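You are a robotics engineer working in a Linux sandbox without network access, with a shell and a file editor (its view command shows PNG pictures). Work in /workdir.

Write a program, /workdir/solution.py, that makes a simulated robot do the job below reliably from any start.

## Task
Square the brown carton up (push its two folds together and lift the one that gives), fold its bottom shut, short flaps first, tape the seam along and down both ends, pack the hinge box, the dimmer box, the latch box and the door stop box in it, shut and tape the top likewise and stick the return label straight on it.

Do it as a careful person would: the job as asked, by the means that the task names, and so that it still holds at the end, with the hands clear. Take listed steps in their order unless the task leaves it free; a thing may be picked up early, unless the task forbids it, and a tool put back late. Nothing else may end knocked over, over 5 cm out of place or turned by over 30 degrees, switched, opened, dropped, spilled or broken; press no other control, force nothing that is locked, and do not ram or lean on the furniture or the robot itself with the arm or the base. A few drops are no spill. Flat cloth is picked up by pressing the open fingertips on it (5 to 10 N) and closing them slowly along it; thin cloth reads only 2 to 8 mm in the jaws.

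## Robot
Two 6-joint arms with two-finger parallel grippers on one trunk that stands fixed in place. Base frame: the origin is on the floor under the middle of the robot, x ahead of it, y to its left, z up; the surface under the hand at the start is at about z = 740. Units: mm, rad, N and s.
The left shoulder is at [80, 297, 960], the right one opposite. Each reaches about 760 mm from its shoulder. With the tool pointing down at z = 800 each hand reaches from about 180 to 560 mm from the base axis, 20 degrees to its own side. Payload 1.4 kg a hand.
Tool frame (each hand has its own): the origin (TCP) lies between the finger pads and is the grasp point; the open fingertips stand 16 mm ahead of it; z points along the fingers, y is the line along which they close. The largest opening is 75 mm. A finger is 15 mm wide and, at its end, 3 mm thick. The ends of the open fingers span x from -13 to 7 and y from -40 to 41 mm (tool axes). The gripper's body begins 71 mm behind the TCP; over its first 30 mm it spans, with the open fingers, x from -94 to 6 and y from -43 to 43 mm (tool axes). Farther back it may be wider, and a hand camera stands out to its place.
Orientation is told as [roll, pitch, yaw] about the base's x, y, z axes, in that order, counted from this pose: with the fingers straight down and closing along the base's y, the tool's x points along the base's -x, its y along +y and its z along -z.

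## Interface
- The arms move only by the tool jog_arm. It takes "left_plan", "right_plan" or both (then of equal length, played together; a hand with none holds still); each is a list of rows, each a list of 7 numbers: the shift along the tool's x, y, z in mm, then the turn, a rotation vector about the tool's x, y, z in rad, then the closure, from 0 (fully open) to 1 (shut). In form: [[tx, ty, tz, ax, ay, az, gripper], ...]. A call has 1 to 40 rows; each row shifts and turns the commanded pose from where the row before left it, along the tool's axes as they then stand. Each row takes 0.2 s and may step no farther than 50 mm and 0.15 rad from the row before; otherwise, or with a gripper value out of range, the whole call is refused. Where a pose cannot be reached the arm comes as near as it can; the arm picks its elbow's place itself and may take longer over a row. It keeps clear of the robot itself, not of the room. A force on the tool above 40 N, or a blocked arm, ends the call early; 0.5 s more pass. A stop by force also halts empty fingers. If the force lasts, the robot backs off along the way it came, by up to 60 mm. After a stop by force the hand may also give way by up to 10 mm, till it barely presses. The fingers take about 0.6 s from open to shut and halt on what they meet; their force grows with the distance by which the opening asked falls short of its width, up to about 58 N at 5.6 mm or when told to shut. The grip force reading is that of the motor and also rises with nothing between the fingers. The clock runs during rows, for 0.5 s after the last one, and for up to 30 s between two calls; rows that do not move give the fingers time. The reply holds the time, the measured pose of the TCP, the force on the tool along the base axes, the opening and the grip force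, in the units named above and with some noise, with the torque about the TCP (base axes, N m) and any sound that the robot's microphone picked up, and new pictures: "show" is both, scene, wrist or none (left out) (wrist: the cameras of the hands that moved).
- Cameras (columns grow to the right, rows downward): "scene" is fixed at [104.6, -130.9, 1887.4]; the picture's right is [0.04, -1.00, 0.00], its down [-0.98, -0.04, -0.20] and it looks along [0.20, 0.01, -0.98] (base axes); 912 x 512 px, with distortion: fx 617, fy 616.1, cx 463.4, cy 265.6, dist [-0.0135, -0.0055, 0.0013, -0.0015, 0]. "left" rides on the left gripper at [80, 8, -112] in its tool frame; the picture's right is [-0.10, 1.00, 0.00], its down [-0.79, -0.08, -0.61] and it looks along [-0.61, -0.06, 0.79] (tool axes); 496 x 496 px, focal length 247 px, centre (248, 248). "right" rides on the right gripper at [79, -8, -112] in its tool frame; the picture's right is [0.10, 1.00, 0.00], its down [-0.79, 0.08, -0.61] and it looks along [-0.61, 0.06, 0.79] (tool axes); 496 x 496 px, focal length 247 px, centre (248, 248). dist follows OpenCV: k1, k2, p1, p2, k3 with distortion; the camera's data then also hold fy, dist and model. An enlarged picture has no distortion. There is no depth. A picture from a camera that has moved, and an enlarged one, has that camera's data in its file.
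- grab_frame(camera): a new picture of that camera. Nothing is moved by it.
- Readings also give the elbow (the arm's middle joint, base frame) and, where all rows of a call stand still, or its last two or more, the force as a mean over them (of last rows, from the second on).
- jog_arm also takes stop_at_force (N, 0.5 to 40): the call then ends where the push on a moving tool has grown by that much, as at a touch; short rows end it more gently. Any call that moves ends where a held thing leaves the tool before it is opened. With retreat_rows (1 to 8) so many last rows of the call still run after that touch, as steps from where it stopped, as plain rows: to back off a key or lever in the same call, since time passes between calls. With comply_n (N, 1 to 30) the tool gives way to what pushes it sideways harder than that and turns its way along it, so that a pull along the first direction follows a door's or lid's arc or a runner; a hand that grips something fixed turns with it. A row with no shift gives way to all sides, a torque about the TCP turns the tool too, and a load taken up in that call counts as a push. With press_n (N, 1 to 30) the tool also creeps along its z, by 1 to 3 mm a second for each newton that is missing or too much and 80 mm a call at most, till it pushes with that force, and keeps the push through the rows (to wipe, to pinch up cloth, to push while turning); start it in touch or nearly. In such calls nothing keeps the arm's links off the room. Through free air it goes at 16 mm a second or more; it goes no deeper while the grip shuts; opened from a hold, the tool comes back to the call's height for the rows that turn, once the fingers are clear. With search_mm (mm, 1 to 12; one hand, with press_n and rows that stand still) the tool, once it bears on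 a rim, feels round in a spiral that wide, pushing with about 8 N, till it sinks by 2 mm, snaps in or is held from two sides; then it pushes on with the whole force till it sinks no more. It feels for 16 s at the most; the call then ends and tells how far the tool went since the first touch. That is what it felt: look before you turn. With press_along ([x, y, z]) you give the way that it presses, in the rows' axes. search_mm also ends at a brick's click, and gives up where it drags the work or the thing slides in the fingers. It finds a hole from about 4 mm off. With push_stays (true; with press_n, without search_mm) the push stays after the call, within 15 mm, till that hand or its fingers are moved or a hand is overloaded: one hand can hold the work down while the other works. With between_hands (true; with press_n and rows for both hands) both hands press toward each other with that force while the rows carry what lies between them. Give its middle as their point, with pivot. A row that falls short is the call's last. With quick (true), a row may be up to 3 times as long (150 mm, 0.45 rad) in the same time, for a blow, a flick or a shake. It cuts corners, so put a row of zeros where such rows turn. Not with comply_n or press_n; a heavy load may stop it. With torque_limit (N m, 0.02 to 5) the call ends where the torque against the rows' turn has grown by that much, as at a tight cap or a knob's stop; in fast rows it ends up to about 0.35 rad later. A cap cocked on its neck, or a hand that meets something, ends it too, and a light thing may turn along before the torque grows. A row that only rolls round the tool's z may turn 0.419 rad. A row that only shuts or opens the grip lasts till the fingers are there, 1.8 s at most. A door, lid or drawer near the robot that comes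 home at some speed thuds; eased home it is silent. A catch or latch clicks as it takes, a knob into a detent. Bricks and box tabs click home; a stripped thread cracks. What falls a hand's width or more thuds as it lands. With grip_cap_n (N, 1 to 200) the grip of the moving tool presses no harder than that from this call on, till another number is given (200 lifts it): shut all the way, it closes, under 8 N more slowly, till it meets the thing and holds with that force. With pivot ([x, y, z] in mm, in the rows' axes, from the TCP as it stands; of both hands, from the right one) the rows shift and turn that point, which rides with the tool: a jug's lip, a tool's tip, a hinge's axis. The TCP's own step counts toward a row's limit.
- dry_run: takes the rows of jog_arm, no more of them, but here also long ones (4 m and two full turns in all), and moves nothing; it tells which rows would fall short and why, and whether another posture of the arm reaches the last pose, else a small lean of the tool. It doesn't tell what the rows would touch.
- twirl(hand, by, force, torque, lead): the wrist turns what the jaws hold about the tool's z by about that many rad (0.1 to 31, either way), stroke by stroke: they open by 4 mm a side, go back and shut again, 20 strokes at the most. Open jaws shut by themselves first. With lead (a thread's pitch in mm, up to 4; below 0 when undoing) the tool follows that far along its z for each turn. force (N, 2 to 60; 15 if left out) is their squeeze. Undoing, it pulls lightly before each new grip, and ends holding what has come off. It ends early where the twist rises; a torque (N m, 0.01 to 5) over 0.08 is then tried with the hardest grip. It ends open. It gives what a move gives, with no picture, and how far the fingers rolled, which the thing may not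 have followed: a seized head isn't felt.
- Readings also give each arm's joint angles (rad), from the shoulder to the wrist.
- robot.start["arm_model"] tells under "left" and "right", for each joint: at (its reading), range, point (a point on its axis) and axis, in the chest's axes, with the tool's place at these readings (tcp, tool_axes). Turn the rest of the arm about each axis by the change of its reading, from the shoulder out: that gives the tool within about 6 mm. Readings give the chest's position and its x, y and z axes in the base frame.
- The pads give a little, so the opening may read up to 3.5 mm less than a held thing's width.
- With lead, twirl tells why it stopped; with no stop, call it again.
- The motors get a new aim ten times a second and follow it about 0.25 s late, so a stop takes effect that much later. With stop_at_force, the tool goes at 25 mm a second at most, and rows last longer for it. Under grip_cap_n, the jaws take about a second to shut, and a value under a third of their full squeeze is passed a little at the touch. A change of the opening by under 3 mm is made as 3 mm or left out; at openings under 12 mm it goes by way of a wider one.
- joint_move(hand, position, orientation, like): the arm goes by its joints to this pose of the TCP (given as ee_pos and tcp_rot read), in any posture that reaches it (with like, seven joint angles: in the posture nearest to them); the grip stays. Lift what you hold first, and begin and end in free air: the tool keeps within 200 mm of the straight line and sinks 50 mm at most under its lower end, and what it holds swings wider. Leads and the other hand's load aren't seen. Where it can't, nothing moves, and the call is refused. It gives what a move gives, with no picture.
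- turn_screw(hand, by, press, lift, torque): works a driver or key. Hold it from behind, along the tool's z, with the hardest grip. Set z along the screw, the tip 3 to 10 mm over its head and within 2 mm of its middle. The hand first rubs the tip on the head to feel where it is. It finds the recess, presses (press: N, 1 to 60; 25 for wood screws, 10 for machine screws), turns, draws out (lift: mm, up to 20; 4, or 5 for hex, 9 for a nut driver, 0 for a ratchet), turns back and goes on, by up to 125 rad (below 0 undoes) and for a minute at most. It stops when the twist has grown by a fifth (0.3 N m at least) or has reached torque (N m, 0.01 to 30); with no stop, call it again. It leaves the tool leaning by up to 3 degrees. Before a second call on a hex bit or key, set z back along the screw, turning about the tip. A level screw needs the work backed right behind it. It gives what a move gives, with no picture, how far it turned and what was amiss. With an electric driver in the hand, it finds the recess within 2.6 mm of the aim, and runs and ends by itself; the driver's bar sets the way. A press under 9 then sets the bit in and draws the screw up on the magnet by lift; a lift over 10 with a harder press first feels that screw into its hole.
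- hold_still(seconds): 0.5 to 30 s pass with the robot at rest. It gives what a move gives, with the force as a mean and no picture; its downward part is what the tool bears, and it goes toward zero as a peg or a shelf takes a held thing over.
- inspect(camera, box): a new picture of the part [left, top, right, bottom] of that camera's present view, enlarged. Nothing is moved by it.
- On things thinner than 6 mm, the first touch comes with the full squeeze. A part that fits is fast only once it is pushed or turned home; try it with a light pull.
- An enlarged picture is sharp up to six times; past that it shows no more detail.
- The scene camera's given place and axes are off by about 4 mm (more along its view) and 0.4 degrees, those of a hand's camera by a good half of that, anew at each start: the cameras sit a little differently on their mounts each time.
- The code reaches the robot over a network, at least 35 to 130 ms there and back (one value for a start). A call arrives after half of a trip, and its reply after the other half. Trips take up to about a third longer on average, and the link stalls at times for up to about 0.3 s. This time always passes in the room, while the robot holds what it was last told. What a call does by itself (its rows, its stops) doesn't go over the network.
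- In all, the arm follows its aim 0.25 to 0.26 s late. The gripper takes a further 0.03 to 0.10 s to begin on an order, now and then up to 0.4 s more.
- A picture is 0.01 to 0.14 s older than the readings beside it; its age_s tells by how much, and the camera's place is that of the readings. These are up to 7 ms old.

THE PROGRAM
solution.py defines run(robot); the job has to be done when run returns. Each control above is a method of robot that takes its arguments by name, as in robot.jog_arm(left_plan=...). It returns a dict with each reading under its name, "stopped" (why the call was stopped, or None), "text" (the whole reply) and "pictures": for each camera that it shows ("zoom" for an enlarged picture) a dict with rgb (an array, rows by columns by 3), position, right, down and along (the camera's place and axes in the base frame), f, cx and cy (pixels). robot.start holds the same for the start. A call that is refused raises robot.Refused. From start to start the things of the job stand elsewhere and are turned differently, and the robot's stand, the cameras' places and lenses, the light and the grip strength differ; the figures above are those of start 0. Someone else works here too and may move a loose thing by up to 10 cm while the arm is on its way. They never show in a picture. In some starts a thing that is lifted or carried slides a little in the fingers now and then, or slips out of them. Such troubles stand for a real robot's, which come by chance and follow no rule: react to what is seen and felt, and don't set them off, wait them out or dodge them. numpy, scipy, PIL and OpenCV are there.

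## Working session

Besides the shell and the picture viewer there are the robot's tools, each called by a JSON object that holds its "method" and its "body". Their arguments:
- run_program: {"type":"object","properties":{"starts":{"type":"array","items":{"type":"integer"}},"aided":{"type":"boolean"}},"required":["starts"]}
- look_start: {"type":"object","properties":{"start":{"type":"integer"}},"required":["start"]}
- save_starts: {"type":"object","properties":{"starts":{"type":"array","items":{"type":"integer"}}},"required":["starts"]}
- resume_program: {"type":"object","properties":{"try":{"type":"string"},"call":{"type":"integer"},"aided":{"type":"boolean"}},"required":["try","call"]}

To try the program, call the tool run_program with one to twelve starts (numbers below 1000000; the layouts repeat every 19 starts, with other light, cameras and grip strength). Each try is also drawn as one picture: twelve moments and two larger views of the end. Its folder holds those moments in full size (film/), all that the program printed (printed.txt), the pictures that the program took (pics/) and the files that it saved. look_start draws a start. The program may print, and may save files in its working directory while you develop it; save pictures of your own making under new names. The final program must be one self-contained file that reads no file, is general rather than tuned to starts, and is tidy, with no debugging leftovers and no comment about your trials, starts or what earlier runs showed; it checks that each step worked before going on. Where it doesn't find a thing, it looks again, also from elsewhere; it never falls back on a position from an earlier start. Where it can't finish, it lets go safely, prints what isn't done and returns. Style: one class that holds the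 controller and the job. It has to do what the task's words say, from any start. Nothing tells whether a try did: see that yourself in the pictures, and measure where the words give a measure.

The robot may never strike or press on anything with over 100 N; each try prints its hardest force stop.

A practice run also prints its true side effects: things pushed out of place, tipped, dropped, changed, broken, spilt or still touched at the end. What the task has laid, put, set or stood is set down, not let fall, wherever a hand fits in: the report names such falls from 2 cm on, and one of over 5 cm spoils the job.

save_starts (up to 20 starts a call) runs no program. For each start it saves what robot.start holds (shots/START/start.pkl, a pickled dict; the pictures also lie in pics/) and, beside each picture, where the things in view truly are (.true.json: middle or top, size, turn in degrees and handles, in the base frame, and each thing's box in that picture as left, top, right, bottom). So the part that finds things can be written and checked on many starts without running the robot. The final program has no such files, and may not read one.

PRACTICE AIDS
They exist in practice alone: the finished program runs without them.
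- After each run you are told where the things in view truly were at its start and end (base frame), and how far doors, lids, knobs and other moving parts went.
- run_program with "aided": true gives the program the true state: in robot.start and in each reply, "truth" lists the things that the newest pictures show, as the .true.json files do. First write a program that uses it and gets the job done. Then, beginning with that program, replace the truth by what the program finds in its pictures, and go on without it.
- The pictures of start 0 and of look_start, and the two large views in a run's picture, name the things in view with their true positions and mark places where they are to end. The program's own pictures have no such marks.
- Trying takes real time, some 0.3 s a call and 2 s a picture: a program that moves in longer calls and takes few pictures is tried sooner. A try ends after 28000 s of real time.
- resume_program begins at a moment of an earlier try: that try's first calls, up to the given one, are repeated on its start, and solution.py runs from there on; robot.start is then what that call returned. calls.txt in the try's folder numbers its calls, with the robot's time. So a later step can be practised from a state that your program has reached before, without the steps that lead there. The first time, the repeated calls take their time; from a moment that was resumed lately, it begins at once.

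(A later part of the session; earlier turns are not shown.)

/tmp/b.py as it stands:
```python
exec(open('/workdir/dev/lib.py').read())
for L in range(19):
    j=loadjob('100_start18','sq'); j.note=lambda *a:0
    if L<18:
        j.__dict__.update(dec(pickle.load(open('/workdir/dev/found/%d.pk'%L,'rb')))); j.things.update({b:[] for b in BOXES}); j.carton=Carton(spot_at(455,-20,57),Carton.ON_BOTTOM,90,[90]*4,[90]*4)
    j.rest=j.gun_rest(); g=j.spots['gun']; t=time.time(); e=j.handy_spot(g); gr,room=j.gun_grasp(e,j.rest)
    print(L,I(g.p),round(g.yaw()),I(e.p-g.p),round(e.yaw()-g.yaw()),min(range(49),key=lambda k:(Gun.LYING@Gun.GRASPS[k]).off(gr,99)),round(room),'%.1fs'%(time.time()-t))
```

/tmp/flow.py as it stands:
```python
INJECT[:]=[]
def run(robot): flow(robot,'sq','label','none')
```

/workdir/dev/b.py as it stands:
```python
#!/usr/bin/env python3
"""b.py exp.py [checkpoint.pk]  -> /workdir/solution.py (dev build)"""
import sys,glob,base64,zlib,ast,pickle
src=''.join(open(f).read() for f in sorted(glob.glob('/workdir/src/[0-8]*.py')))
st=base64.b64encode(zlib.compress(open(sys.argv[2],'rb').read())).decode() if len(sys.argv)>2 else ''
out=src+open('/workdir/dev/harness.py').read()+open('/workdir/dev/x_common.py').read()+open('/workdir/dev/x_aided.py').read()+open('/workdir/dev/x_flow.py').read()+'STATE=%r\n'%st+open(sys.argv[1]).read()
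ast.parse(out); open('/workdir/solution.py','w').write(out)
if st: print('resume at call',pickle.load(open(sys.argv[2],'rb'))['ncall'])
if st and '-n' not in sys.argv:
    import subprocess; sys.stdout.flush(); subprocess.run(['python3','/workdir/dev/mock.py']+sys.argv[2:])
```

```bash
cd /workdir && ls && wc -l src/* && cat dev/f.sh && head -c 600 solution.py
```

```text
dev
pics
runs
shots
solution.py
src
start0
   194 src/00_geometry.py
   198 src/05_space.py
   175 src/07_vision.py
   214 src/10_motion.py
   158 src/12_planning.py
   150 src/20_calibration.py
   176 src/22_seeing.py
   144 src/25_handling.py
    61 src/28_layout.py
   145 src/30_squaring.py
    79 src/40_turning.py
   202 src/45_folding.py
   203 src/50_taping.py
   119 src/60_packing.py
   113 src/70_label.py
    83 src/80_job.py
     4 src/90_run.py
  2418 total
#!/bin/bash
# f.sh run from to [verbose steps] [-n];  INJ="'near 56B','yawT'" injects faults
echo "INJECT[:]=[$INJ]
def run(robot): flow(robot,'$2','$3','${4:-all}')" > /tmp/flow.py
if [ $2 = start ]; then python3 /workdir/dev/b.py /tmp/flow.py; else
python3 /workdir/dev/b.py /tmp/flow.py /workdir/runs/$1*/ck_$2.pk $5 | grep -v '^# '; fi
import re
from contextlib import suppress
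from itertools import product

import cv2
import numpy as np
from scipy import sparse
from scipy.optimize import least_squares
from scipy.spatial.distance import cdist
from scipy.spatial.transform import Rotation

HANDS = ("left", "right")
SIDE = {"left": 1, "right": -1}
OTHER = {"left": "right", "right": "left"}
DOWN = np.diag([-1.0, 1.0, -1.0])
UP = np.array([0.0, 0.0, 1.0])
LIMITS = np.array([[-2.58309, 3.01942], [-1.53589, 2.05949], [0.33, 3.05433],  # the elbow is kept short of straight
                   [-1.53589, 1.53589], [0.03491, 3.10669], [
```

{"method": "resume_program", "body": {"try": "100_start18", "call": 262, "aided": true}}

```text
start 18: the program ran to its end; ended at 1502 s after 780 calls; force stops 0; side effects: none; picture: runs/101_start18/film.png
truly, at the start (base frame, mm): brown carton middle [276.0, -171.0, 742.0], turned -133.0 degrees; hinge box middle [347.0, 65.0, 754.0], turned -134.0 degrees; brown carton inside top [243.0, -140.0, 828.0], turned -133.0 degrees; dimmer box middle [461.0, -278.0, 759.0], turned -146.0 degrees; latch box middle [417.0, 6.0, 756.0], turned -101.0 degrees; door stop box middle [578.0, -145.0, 757.0], turned 43.0 degrees; return label middle [-12.0, -621.0, 815.0], turned -133.0 degrees; brown carton back top flap middle [228.0, -359.0, 752.0], turned to 0.0 degrees (shut 90.0, open 0.0); brown carton front top flap middle [344.0, -235.0, 742.0], turned to 0.0 degrees (shut 90.0, open 0.0); brown carton left top flap middle [365.0, -207.0, 749.0], turned to 0.0 degrees (shut 90.0, open 0.0); brown carton back wall middle [159.0, -295.0, 752.0], turned to 178.0 degrees (shut 90.0, open 0.0); brown carton left wall middle [300.0, -145.0, 749.0], turned to 2.0 degrees (shut 90.0, open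 0.0); leaflet middle [475.0, -476.0, 873.0], turned -133.0 degrees; brown carton back bottom flap middle [91.0, -230.0, 752.0], turned to 0.0 degrees (shut 90.0, open 0.0); brown carton front bottom flap middle [208.0, -107.0, 742.0], turned to 0.0 degrees (shut 90.0, open 0.0); brown carton left bottom flap middle [235.0, -84.0, 749.0], turned to 0.0 degrees (shut 90.0, open 0.0)
truly, at the end (base frame, mm): brown carton middle [435.0, 80.0, 792.0], turned 9.0 degrees; dimmer box middle [385.0, 23.0, 766.0], turned 8.0 degrees; return label middle [456.0, -47.0, 845.0], turned -80.0 degrees; brown carton back top flap middle [458.0, -48.0, 843.0], turned to 90.2 degrees (shut 90.0, open 0.0); brown carton left top flap middle [372.0, -18.0, 839.0], turned to 89.9 degrees (shut 90.0, open 0.0); brown carton back wall middle [465.0, -91.0, 792.0], turned to 90.8 degrees (shut 90.0, open 0.0); brown carton left wall middle [330.0, -25.0, 792.0], turned to 89.2 degrees (shut 90.0, open 0.0); leaflet middle [475.0, -476.0, 873.0], turned -133.0 degrees; brown carton front top flap middle [442.0, 38.0, 843.0], turned to 90.2 degrees (shut 90.0, open 0.0); brown carton right top flap middle [527.0, 7.0, 839.0], turned to 89.9 degrees (shut 90.0, open 0.0); brown carton right wall middle [570.0, 14.0, 792.0], turned to 89.2 degrees (shut 90.0, open 0.0)
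truly, parts that move: brown carton back top flap turns from 90 (shut) to 0 (open) degrees: 0 at the start, -17.2 to 90.3 on the way, 90.2 at the end; brown carton front top flap turns from 90 (shut) to 0 (open) degrees: 0 at the start, -18 to 90.3 on the way, 90.2 at the end; brown carton left top flap turns from 90 (shut) to 0 (open) degrees: 0 at the start, -0.8 to 127.9 on the way, 89.9 at the end; brown carton back wall turns from 90 (shut) to 0 (open) degrees: 178 at the start, 45 to 178 on the way, 90.8 at the end; brown carton left wall turns from 90 (shut) to 0 (open) degrees: 2 at the start, 2 to 135 on the way, 89.2 at the end; brown carton back bottom flap turns from 90 (shut) to 0 (open) degrees: 0 at the start, -21 to 90.3 on the way, 90 at the end; brown carton front bottom flap turns from 90 (shut) to 0 (open) degrees: 0 at the start, -24.2 to 90.3 on the way, 90 at the end; brown carton left bottom flap turns from 90 (shut) to 0 (open) degrees: 0 at the start, -0.3 to 141.8 on the way, 89.7 at the end
!! grasp 21 -19
  search #266 gun False sc33 
  gun moved 18.3 #286
!! grasp 9 -3
  search #290 gun False sc34 
  held #299 gun [-1.9 -1.3  4.9  1.3  7.8 -0.4] 28.8
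  [304] SHORT , approached as far as the arm can: row 1 (row 1: the arm can't take that pose from this posture; short by 0.0 mm and 0.052 rad)
right joint
  gun moved 11.0 #308
# left a short flap [14] -0 (0.0s)
  !! room left -0.2 call 341
  !! room left -1.6 call 342
  !! room left -1.7 call 343
  !! room left -0.5 call 344
  held #424 gun [-0.5 -0.  -0.8 -0.  -1.5  0.5] 39.7
  search #605 hinge box True sc79 (-29,-5,-3)
  search #630 hinge box False sc23 
  hinge box moved 17.2 #633
  search #656 latch box True sc87 (-34,-11,-3)
  door stop box moved 10.6 #689
  search #753 hinge box False sc26 
  hinge box moved 9.4 #756
  [853] STOP stopped in row 7 (right hand): the held thing left the tool; the commanded pose is now the
  [855] the gun slipped out
While fetching the tape gun, the gun slipped out.
  gun moved 16.7 #860
DONE label #1042
```

View /workdir/runs/101_start18/film.png

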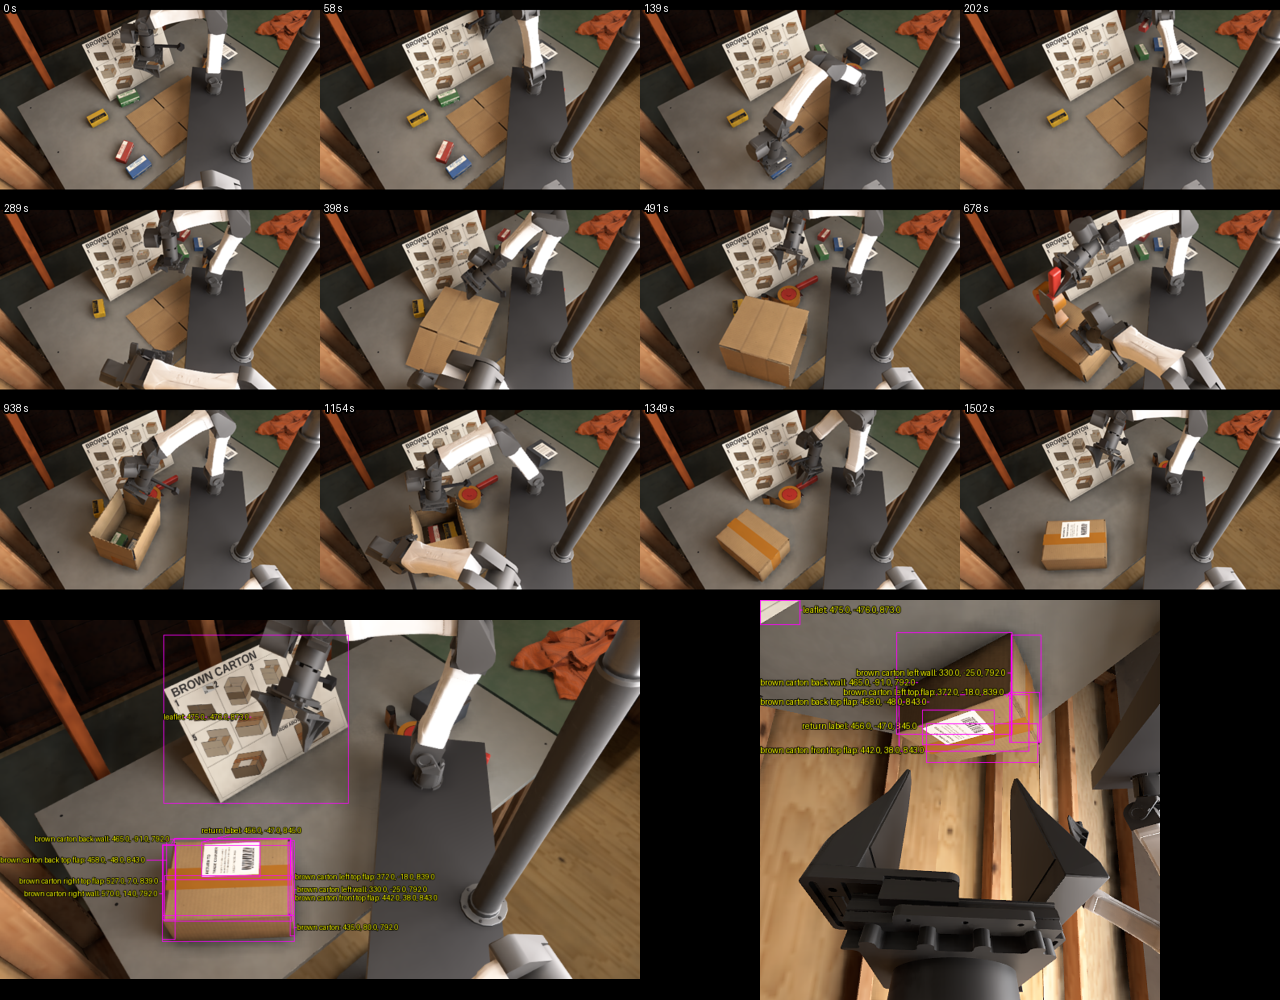

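```bash
cd /workdir && cat src/00_geometry.py src/05_space.py
```

```text
import re
from contextlib import suppress
from itertools import product

import cv2
import numpy as np
from scipy import sparse
from scipy.optimize import least_squares
from scipy.spatial.distance import cdist
from scipy.spatial.transform import Rotation

HANDS = ("left", "right")
SIDE = {"left": 1, "right": -1}
OTHER = {"left": "right", "right": "left"}
DOWN = np.diag([-1.0, 1.0, -1.0])
UP = np.array([0.0, 0.0, 1.0])
LIMITS = np.array([[-2.58309, 3.01942], [-1.53589, 2.05949], [0.33, 3.05433],  # the elbow is kept short of straight
                   [-1.53589, 1.53589], [0.03491, 3.10669], [-2.05949, 2.05949]])
STIFFNESS = np.array([80.0, 80.0, 80.0, 10.5, 10.5, 10.0])  # N m / rad
TABLE = 740.0
FORK = 40.0  # the right hand's opening astride the carton's fold
BASE = {hand: np.array([60.0, 300.0 * side, TABLE]) for hand, side in SIDE.items()}  # where an arm's first axis meets the table's plane


def vec(*v):
    return np.array(v[0] if len(v) == 1 else v, float)


def unit(v):
    v = np.asarray(v, float)
    return v / np.linalg.norm(v, axis=-1, keepdims=True)


def norm(v):
    return np.linalg.norm(v, axis=-1)


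def rot(v):
    """Rotation matrix of a rotation vector."""
    return cv2.Rodrigues(np.asarray(v, float))[0]


def log(R):
    return Rotation.from_matrix(R).as_rotvec()


def rx(deg):
    return rot([np.radians(deg), 0, 0])


def ry(deg):
    return rot([0, np.radians(deg), 0])


def rz(deg):
    return rot([0, 0, np.radians(deg)])


def sin(deg):
    return np.sin(np.radians(deg))


def cos(deg):
    return np.cos(np.radians(deg))


def heading(v):
    return np.degrees(np.arctan2(v[1], v[0]))


def wrap(deg, period=360.0):
    return (deg + period / 2) % period - period / 2


def ramp(value, low, high):
    return np.clip((value - low) / (high - low), 0, 1)


def axes(z, x=None, y=None):
    """Tool axes with z as given and x (or y) as near as can be to the one given."""
    z = unit(z)
    if x is None:
        x = np.cross(y, z)
    x = unit(vec(x) - z * np.dot(x, z))
    return np.column_stack([x, np.cross(z, x), z])


def pointing(bearing, dip, roll=0.0):
    """Tool axes with the fingers toward a bearing, dipped below the level and rolled (0: camera underneath)."""
    return rz(bearing) @ ry(dip - 90) @ DOWN @ rz(roll)


class Pose:
    """A rigid placement: origin p and axes R. As a hand's goal it may hold a push (force, and torque about p)."""

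    def __init__(self, p=(0, 0, 0), R=np.eye(3), push=np.zeros(6)):
        self.p, self.R, self.push = vec(p), vec(R), push

    def __call__(self, *points):
        return vec(*points) @ self.R.T + self.p

    def __matmul__(self, other):
        return Pose(self(other.p), self.R @ other.R)

    def __add__(self, shift):
        return Pose(self.p + vec(shift), self.R, self.push)

    def __sub__(self, shift):
        return self + -vec(shift)

    def inv(self):
        return Pose(-self.R.T @ self.p, self.R.T)

    def ahead(self, mm):
        return Pose(self(0, 0, mm), self.R)

    def pushing(self, force, point=None):
        lever = np.zeros(3) if point is None else (vec(point) - self.p) / 1000
        return Pose(self.p, self.R, self.push + np.r_[force, np.cross(lever, force)])

    def toward(self, other, t):
        return Pose(self.p + t * (other.p - self.p), self.R @ rot(t * log(self.R.T @ other.R)),
                    self.push + t * (other.push - self.push))

    def yaw(self):
        return heading(self.R[:, 0])

    def off(self, other, length):
        """How far a thing of some half length lies from another placement."""
        return max(norm(self(x, 0, 0) - other(x, 0, 0)) for x in (-length, length))


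def tip_at(point, R):
    """The tool's pose with its fingertips at a point."""
    return Pose(point, R).ahead(-16)


def forward(hand, q):
    """The tool's pose at these joint angles."""
    s = SIDE[hand]
    fore = q[1] + q[2] - np.pi / 2
    pitch = fore + q[3]
    r = 20 + 264 * np.sin(q[1]) + 245 * np.cos(fore) + 60 * np.sin(fore) + 74 * np.cos(pitch)
    z = 264 * np.cos(q[1]) - 245 * np.sin(fore) + 60 * np.cos(fore) - 74 * np.sin(pitch)
    base = rot([0, 0, -s * q[0]])
    R = base @ rot([0, pitch - np.pi / 2, 0]) @ rot([s * (q[4] - np.pi / 2), 0, 0]) @ DOWN @ rot([0, 0, -s * q[5]])
    return Pose(vec(60, 300 * s, 960) + base @ vec(r, 0, z) + R @ vec(44, 0, 166.25), R)


def inverse(hand, pose):
    """Joint angles for a tool pose, and the least room to a limit in degrees (below 0: out of reach)."""
    s = SIDE[hand]
    d = pose(-44, 0, -166.25) - vec(60, 300 * s, 960)
    azimuth = np.arctan2(d[1], d[0])
    local = rot([0, 0, -azimuth]) @ pose.R
    pitch = np.arctan2(-local[2, 2], local[0, 2])
    pitch += 2 * np.pi * (pitch < -2.0)
    lean = np.arcsin(np.clip(local[1, 2], -1, 1))
    u, v = np.hypot(d[0], d[1]) - 20 - 74 * np.cos(pitch), d[2] + 74 * np.sin(pitch)
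    upper, fore, span = 264.0, np.hypot(245, 60), np.hypot(u, v)
    bend = np.arccos(np.clip((span ** 2 - upper ** 2 - fore ** 2) / (2 * upper * fore), -1, 1))
    shoulder = np.arctan2(u, v) - np.arctan2(fore * np.sin(bend), upper + fore * np.cos(bend))
    elbow = bend + np.arctan2(60, 245)
    rest = (rot([0, pitch - np.pi / 2, 0]) @ rot([lean, 0, 0]) @ DOWN).T @ local
    q = vec(-s * azimuth, shoulder, elbow, pitch - shoulder - elbow + np.pi / 2, np.pi / 2 + s * lean,
            -s * np.arctan2(rest[1, 0], rest[0, 0]))
    room = np.degrees(np.minimum(q - LIMITS[:, 0], LIMITS[:, 1] - q)).min()
    return q, min(room, upper + fore - span)


def registration(hand, offset, error):
    """How an arm with these joint offsets is displaced as a whole. Its readings are right on average over its working area,
    but for the sag of its links and some error."""
    read = vec(list(product((250, 500), (200 * SIDE[hand], 400 * SIDE[hand]), (780, 900))))
    true = vec([forward(hand, inverse(hand, Pose(p, DOWN))[0] + offset).p for p in read])
    turn = Rotation.align_vectors(read - read.mean(0), true - true.mean(0))[0].as_matrix()
    return Pose(read.mean(0) - 0.7 * UP, ry(-0.6) @ turn) @ error @ Pose(-true.mean(0))


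def jacobian(hand, q):
    """Tool speed (m) and spin for each joint's speed."""
    a = forward(hand, q)
    columns = []
    for step in np.eye(6) * 1e-5:
        b = forward(hand, q + step)
        spin = b.R @ a.R.T
        columns.append(np.r_[(b.p - a.p) / 1000, spin[2, 1], spin[0, 2], spin[1, 0]] / 1e-5)
    return np.column_stack(columns)


class Failed(Exception):
    """A step of the job could not be done."""



class Block:
    """A box-shaped body: the pose of its middle, its size and, if it is to be known by that, its colour."""

    def __init__(self, pose, size, colour=""):
        self.pose, self.size, self.colour = pose, vec(size), colour

    def corners(self):
        return self.pose(vec(list(product((-0.5, 0.5), repeat=3))) * self.size)

    def balls(self, radius=8.0, step=22.0):
        """Balls that fill it."""
        radius = min(radius, self.size.min() / 2)
        grid = product(*[np.linspace(radius - s / 2, s / 2 - radius, int(np.ceil((s - 2 * radius) / step)) + 1) for s in self.size])
        return placed(self.pose, vec([(*point, radius) for point in grid]))


def chain(a, b, count):
    """Balls (x, y, z, radius) in a row."""
    return np.linspace(a, b, count)


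FINGER = np.vstack([chain((4, 1.5, 13, 3), (3, 3, -6, 4), 4), chain((-5, 1.5, 13, 3), (-17, 3, -6, 4), 4),
                    chain((1, 5, -16, 6), (-3, 11, -50, 11), 4), chain((-28, 5, -16, 6), (-84, 11, -52, 11), 6),
                    chain((-18, 8, -32, 9), (-44, 11, -50, 11), 2)])
PALM = np.vstack([chain((-80, y, -76, 19), (0, y, -76, 19), 4) for y in (-28, 0, 28)]
                 + [chain((-44, 0, -108, 31), (-44, 0, -166, 34), 3), chain((0, 0, -122, 9), (66, 0, -122, 9), 5),
                    [(89, 0, -122, 23)]])
TRUNK = [((45, 0, 830), (250, 850, 60)), ((10, 0, 910), (160, 380, 100)), ((-50, 0, 1400), (70, 70, 1000)),
         ((60, 300, 925), (90, 80, 130)), ((60, -300, 925), (90, 80, 130))]


def placed(pose, balls):
    return np.c_[pose(balls[:, :3]), balls[:, 3]]


def arm_balls(hand, q, opening, held=None):
    """Balls that cover the fingers, the hand, the arm and what it holds."""
    tool = forward(hand, q)
    finger = FINGER + (0, opening / 2, 0, 0)
    out, up = vec(np.cos(q[0]), -SIDE[hand] * np.sin(q[0]), 0), vec(0, 0, 1)
    fore = q[1] + q[2] - np.pi / 2
    along, over = [(out * np.cos(a) - up * np.sin(a)) for a in (fore + q[3], fore + q[3] - np.pi / 2)]
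    shoulder = vec(60, 300 * SIDE[hand], 960) + 20 * out
    elbow = shoulder + 264 * (out * np.sin(q[1]) + up * np.cos(q[1]))
    wrist = tool(-44, 0, -166.25)
    joint = wrist - 74 * along
    return np.vstack([placed(tool, np.vstack([finger, finger * (1, -1, 1, 1), PALM] + ([] if held is None else [held]))),
                      [np.r_[wrist + 50 * over, 42], np.r_[wrist - 40 * along + 35 * over, 32]],
                      chain(np.r_[joint, 42], np.r_[joint - 245 * (out * np.cos(fore) - up * np.sin(fore)), 44], 6),
                      chain(np.r_[elbow, 52], np.r_[0.5 * (elbow + shoulder), 46], 3)])


def distance(balls, blocks):
    """The least gap between balls and blocks."""
    if not blocks:
        return 999.0
    local = (balls[None, :, :3] - vec([b.pose.p for b in blocks])[:, None]) @ vec([b.pose.R for b in blocks])
    beyond = np.abs(local) - vec([b.size for b in blocks])[:, None] / 2
    return (norm(np.maximum(beyond, 0)) + np.minimum(beyond.max(2), 0) - balls[:, 3]).min()


def ball_distance(a, b):
    return (cdist(a[:, :3], b[:, :3]) - a[:, 3:] - b[:, 3]).min()


def spot_at(x, y, yaw):
    """A place on the table."""
    return Pose((x, y, TABLE), rz(yaw))


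def table_grid(xs, ys):
    return np.stack(np.meshgrid(xs, ys, TABLE), -1)[:, :, 0]


class Carton:
    """The carton on a spot of the table, standing with its middle at some height or (without one) lying with its upper
    end toward the robot. It is square at 90 degrees. Its own axes: x across, y along the seam, z toward the upper end.
    Walls and flaps are counted +y, -y (short), +x, -x (long); a flap's angle tells how far it is folded in."""

    WIDTH, LENGTH, BOARD, FLAP, SHORT, LONG = 170.0, 240.0, 3.5, 85.0, 47.0, 50.5
    HALF = vec(WIDTH / 2 + BOARD, LENGTH / 2 + BOARD, LONG + BOARD / 2)
    ON_FLAPS, ON_BOTTOM = LONG + FLAP, HALF[2]
    SET = 0.56  # the share of its folding that a flap keeps when it is let go

    def __init__(self, spot, height=None, square=90.0, upper=(0, 0, 0, 0), lower=(0, 0, 0, 0)):
        self.spot, self.height, self.square, self.upper, self.lower = spot, height, square, vec(upper), vec(lower)
        if height is None:
            self.pose = spot @ Pose(vec(0, -self.WIDTH * cos(square), 2 * self.BOARD + self.WIDTH * sin(square)) / 2, ry(-90))
        else:
            self.pose = spot + height * UP

    def moved(self, spot, square=None):
        return Carton(spot, self.height, square or self.square, self.upper, self.lower)

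    def sprung(self):
        """The carton when its upper flaps are let go without tape."""
        return Carton(self.spot, self.height, self.square, np.minimum(self.upper, (80, 80, 50, 50)), self.lower)

    @staticmethod
    def flat(spot):
        """The room that it takes while it lies flat."""
        return Block(spot @ Pose((0, -85, 20)), (250, 400, 40))

    def wall(self, k):
        """The pose of a wall's middle (x outward), its width and half its height."""
        side, board = 1 - 2 * (k % 2), Pose((self.BOARD / 2, 0, 0))
        if k < 2:
            return self.pose @ Pose((0, side * self.LENGTH / 2, 0), rz(self.square - 90 + side * 90)) @ board, self.WIDTH, self.SHORT
        middle = side * self.WIDTH / 2 * vec(sin(self.square), -cos(self.square), 0)
        return self.pose @ Pose(middle, rz(90 - side * 90)) @ board, self.LENGTH, self.LONG

    def flap(self, k, end=1, angle=None):
        """The pose of a flap's hinge: x out of its outer face, z from the hinge to its edge."""
        wall, _, half = self.wall(k)
        angle = (self.upper if end > 0 else self.lower)[k] if angle is None else angle
        return wall @ Pose((0, 0, end * half), rx(90 - 90 * end) @ ry(-angle))

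    def blocks(self):
        """The four walls, the upper flaps and the lower flaps."""
        walls = [self.wall(k) for k in range(4)]
        return ([Block(pose, (self.BOARD, width, 2 * half), "card") for pose, width, half in walls]
                + [Block(self.flap(k, end).ahead(self.FLAP / 2), (self.BOARD, 160 if k < 2 else 240, self.FLAP), "card")
                   for end in (1, -1) for k in range(4)])


def on_handle(back, tilt, roll, lean=0):
    """A pose of the tool across the tape gun's handle."""
    return Pose((-back, 34, abs(lean) / 7 - 3), rx(lean) @ ry(-tilt) @ rz(roll) @ DOWN)


class Gun:
    """The tape gun. Its frame lies in the roller: x away from the handle, y to the roll's side, z up when it lies."""

    ROLLER = 12.0
    LYING = Pose((105, -60, 29))  # from the spot under its roll
    FOREHAND, BACKHAND = LYING @ on_handle(205, 25, 0), LYING @ on_handle(184, 15, 180)
    GRASPS = [on_handle(*style, lean) for lean in (0, 25, -25, 40, -40, 50, -50)
              for style in ((205, 25, 0), (184, 15, 180), (198, 34, 0), (205, 43, 0), (216, 10, 0), (184, -5, 180), (195, -25, 180))]
    BALLS = np.vstack([chain((-280, 34, 0, 16), (-176, 34, 0, 16), 6), chain((0, 0, -16, 13), (0, 0, 16, 13), 3), [(-35, 20, 0, 27)],
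                       [(-107 + 27 * cos(a), 60 + 27 * sin(a), 0, 29) for a in range(0, 360, 60)]])

    @staticmethod
    def blocks(place):
        return [Block(place @ Pose((-230, 34, 0)), (128, 24, 30)), Block(place @ Pose((-26, 14, 0)), (76, 52, 54))] + [
            Block(place @ Pose((-107, 60, 0), rz(turn)), (104, 43, 58)) for turn in (0, 45, 90, 135)]

    @staticmethod
    def parts(place):
        """The handle, the tape on its way to the roller, the roll and its hub, as they look."""
        return [Block(place @ Pose((-229, 34, 0)), (128, 24, 30), "red"), Block(place @ Pose((-34, 39, 0), rz(-62)), (102, 1, 48), "tape")] + [
            Block(place @ Pose((-105, 60, 0), rz(turn)), (across, across * 0.158, height), colour)
            for across, height, colour in ((106, 48, "tape"), (71, 49, "red")) for turn in range(0, 180, 18)]

    @staticmethod
    def upright(tilt):
        """Its axes when it is drawn along +y with the handle leaning ahead."""
        return rx(-tilt) @ vec((0, 0, -1), (0, -1, 0), (-1, 0, 0))


class Shape:
    """How a thing looks, what room it takes and how it is carried, all from its spot on the table. Its patch (colour, height
    and size) gives it away, and it is gripped across its first part."""

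    def __init__(self, looks, patch, yaws, room=None, balls=None, weight=1.5, middle=(0, 0, 15), squeeze=22):
        self.looks, self.patch, self.yaws, self.room = looks, patch, yaws, room or looks
        self.balls = looks[0].balls(14) if balls is None else balls
        self.width, self.weight, self.middle, self.squeeze = looks[0].size[1], weight, middle, squeeze

    def parts(self, spot):
        return [Block(spot @ b.pose, b.size, b.colour) for b in self.looks]

    def blocks(self, spot):
        return [Block(spot @ b.pose, b.size) for b in self.room]


def box_shapes(size, colour):
    """A box lying flat, on its side and on its end."""
    return [Shape([Block(Pose((0, 0, size[c] / 2)), (size[a], size[b], size[c]), colour)], (colour, size[c] / 2, 70), range(0, 180, 36))
            for a, b, c in ((0, 1, 2), (0, 2, 1), (1, 2, 0))]


def leaflet(thickness):
    """The propped-up leaflet. Its foot lies in shade and tells nothing."""
    foot = Pose((-67, 0, 0), ry(26.8))
    return [Block(foot @ Pose((thickness / 2, 0, 148.5)), (thickness, 420, 297), "white"), Block(foot.ahead(28), (4, 424, 60))]


BOXES = {"hinge box": box_shapes((95, 52, 28), "blue"), "dimmer box": box_shapes((100, 54, 38), "green"),
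         "latch box": box_shapes((90, 45, 32), "red"), "door stop box": box_shapes((85, 50, 34), "yellow")}
LABEL = Block(Pose((0, 0, 75)), (114, 76, 1), "white")
SHAPES = {"leaflet": [Shape(leaflet(1), ("white", 133, 200), (0, -30, 30), leaflet(40))],
          "gun": [Shape(Gun.parts(Gun.LYING), ("tape", 30, 110), range(0, 360, 45), Gun.blocks(Gun.LYING),
                        placed(Gun.LYING, Gun.BALLS), 3.4, (-20, -15, 29), 200)],
          "label": [Shape([LABEL, Block(Pose((26, 0, 37)), (118, 120, 74))], ("white", 75, 90), (0, -30, 30))], **BOXES,
          "carton": [Shape(Carton(Pose(), None, 2).blocks(), ("card", 5, 220), (0, -30, 30))]}
```

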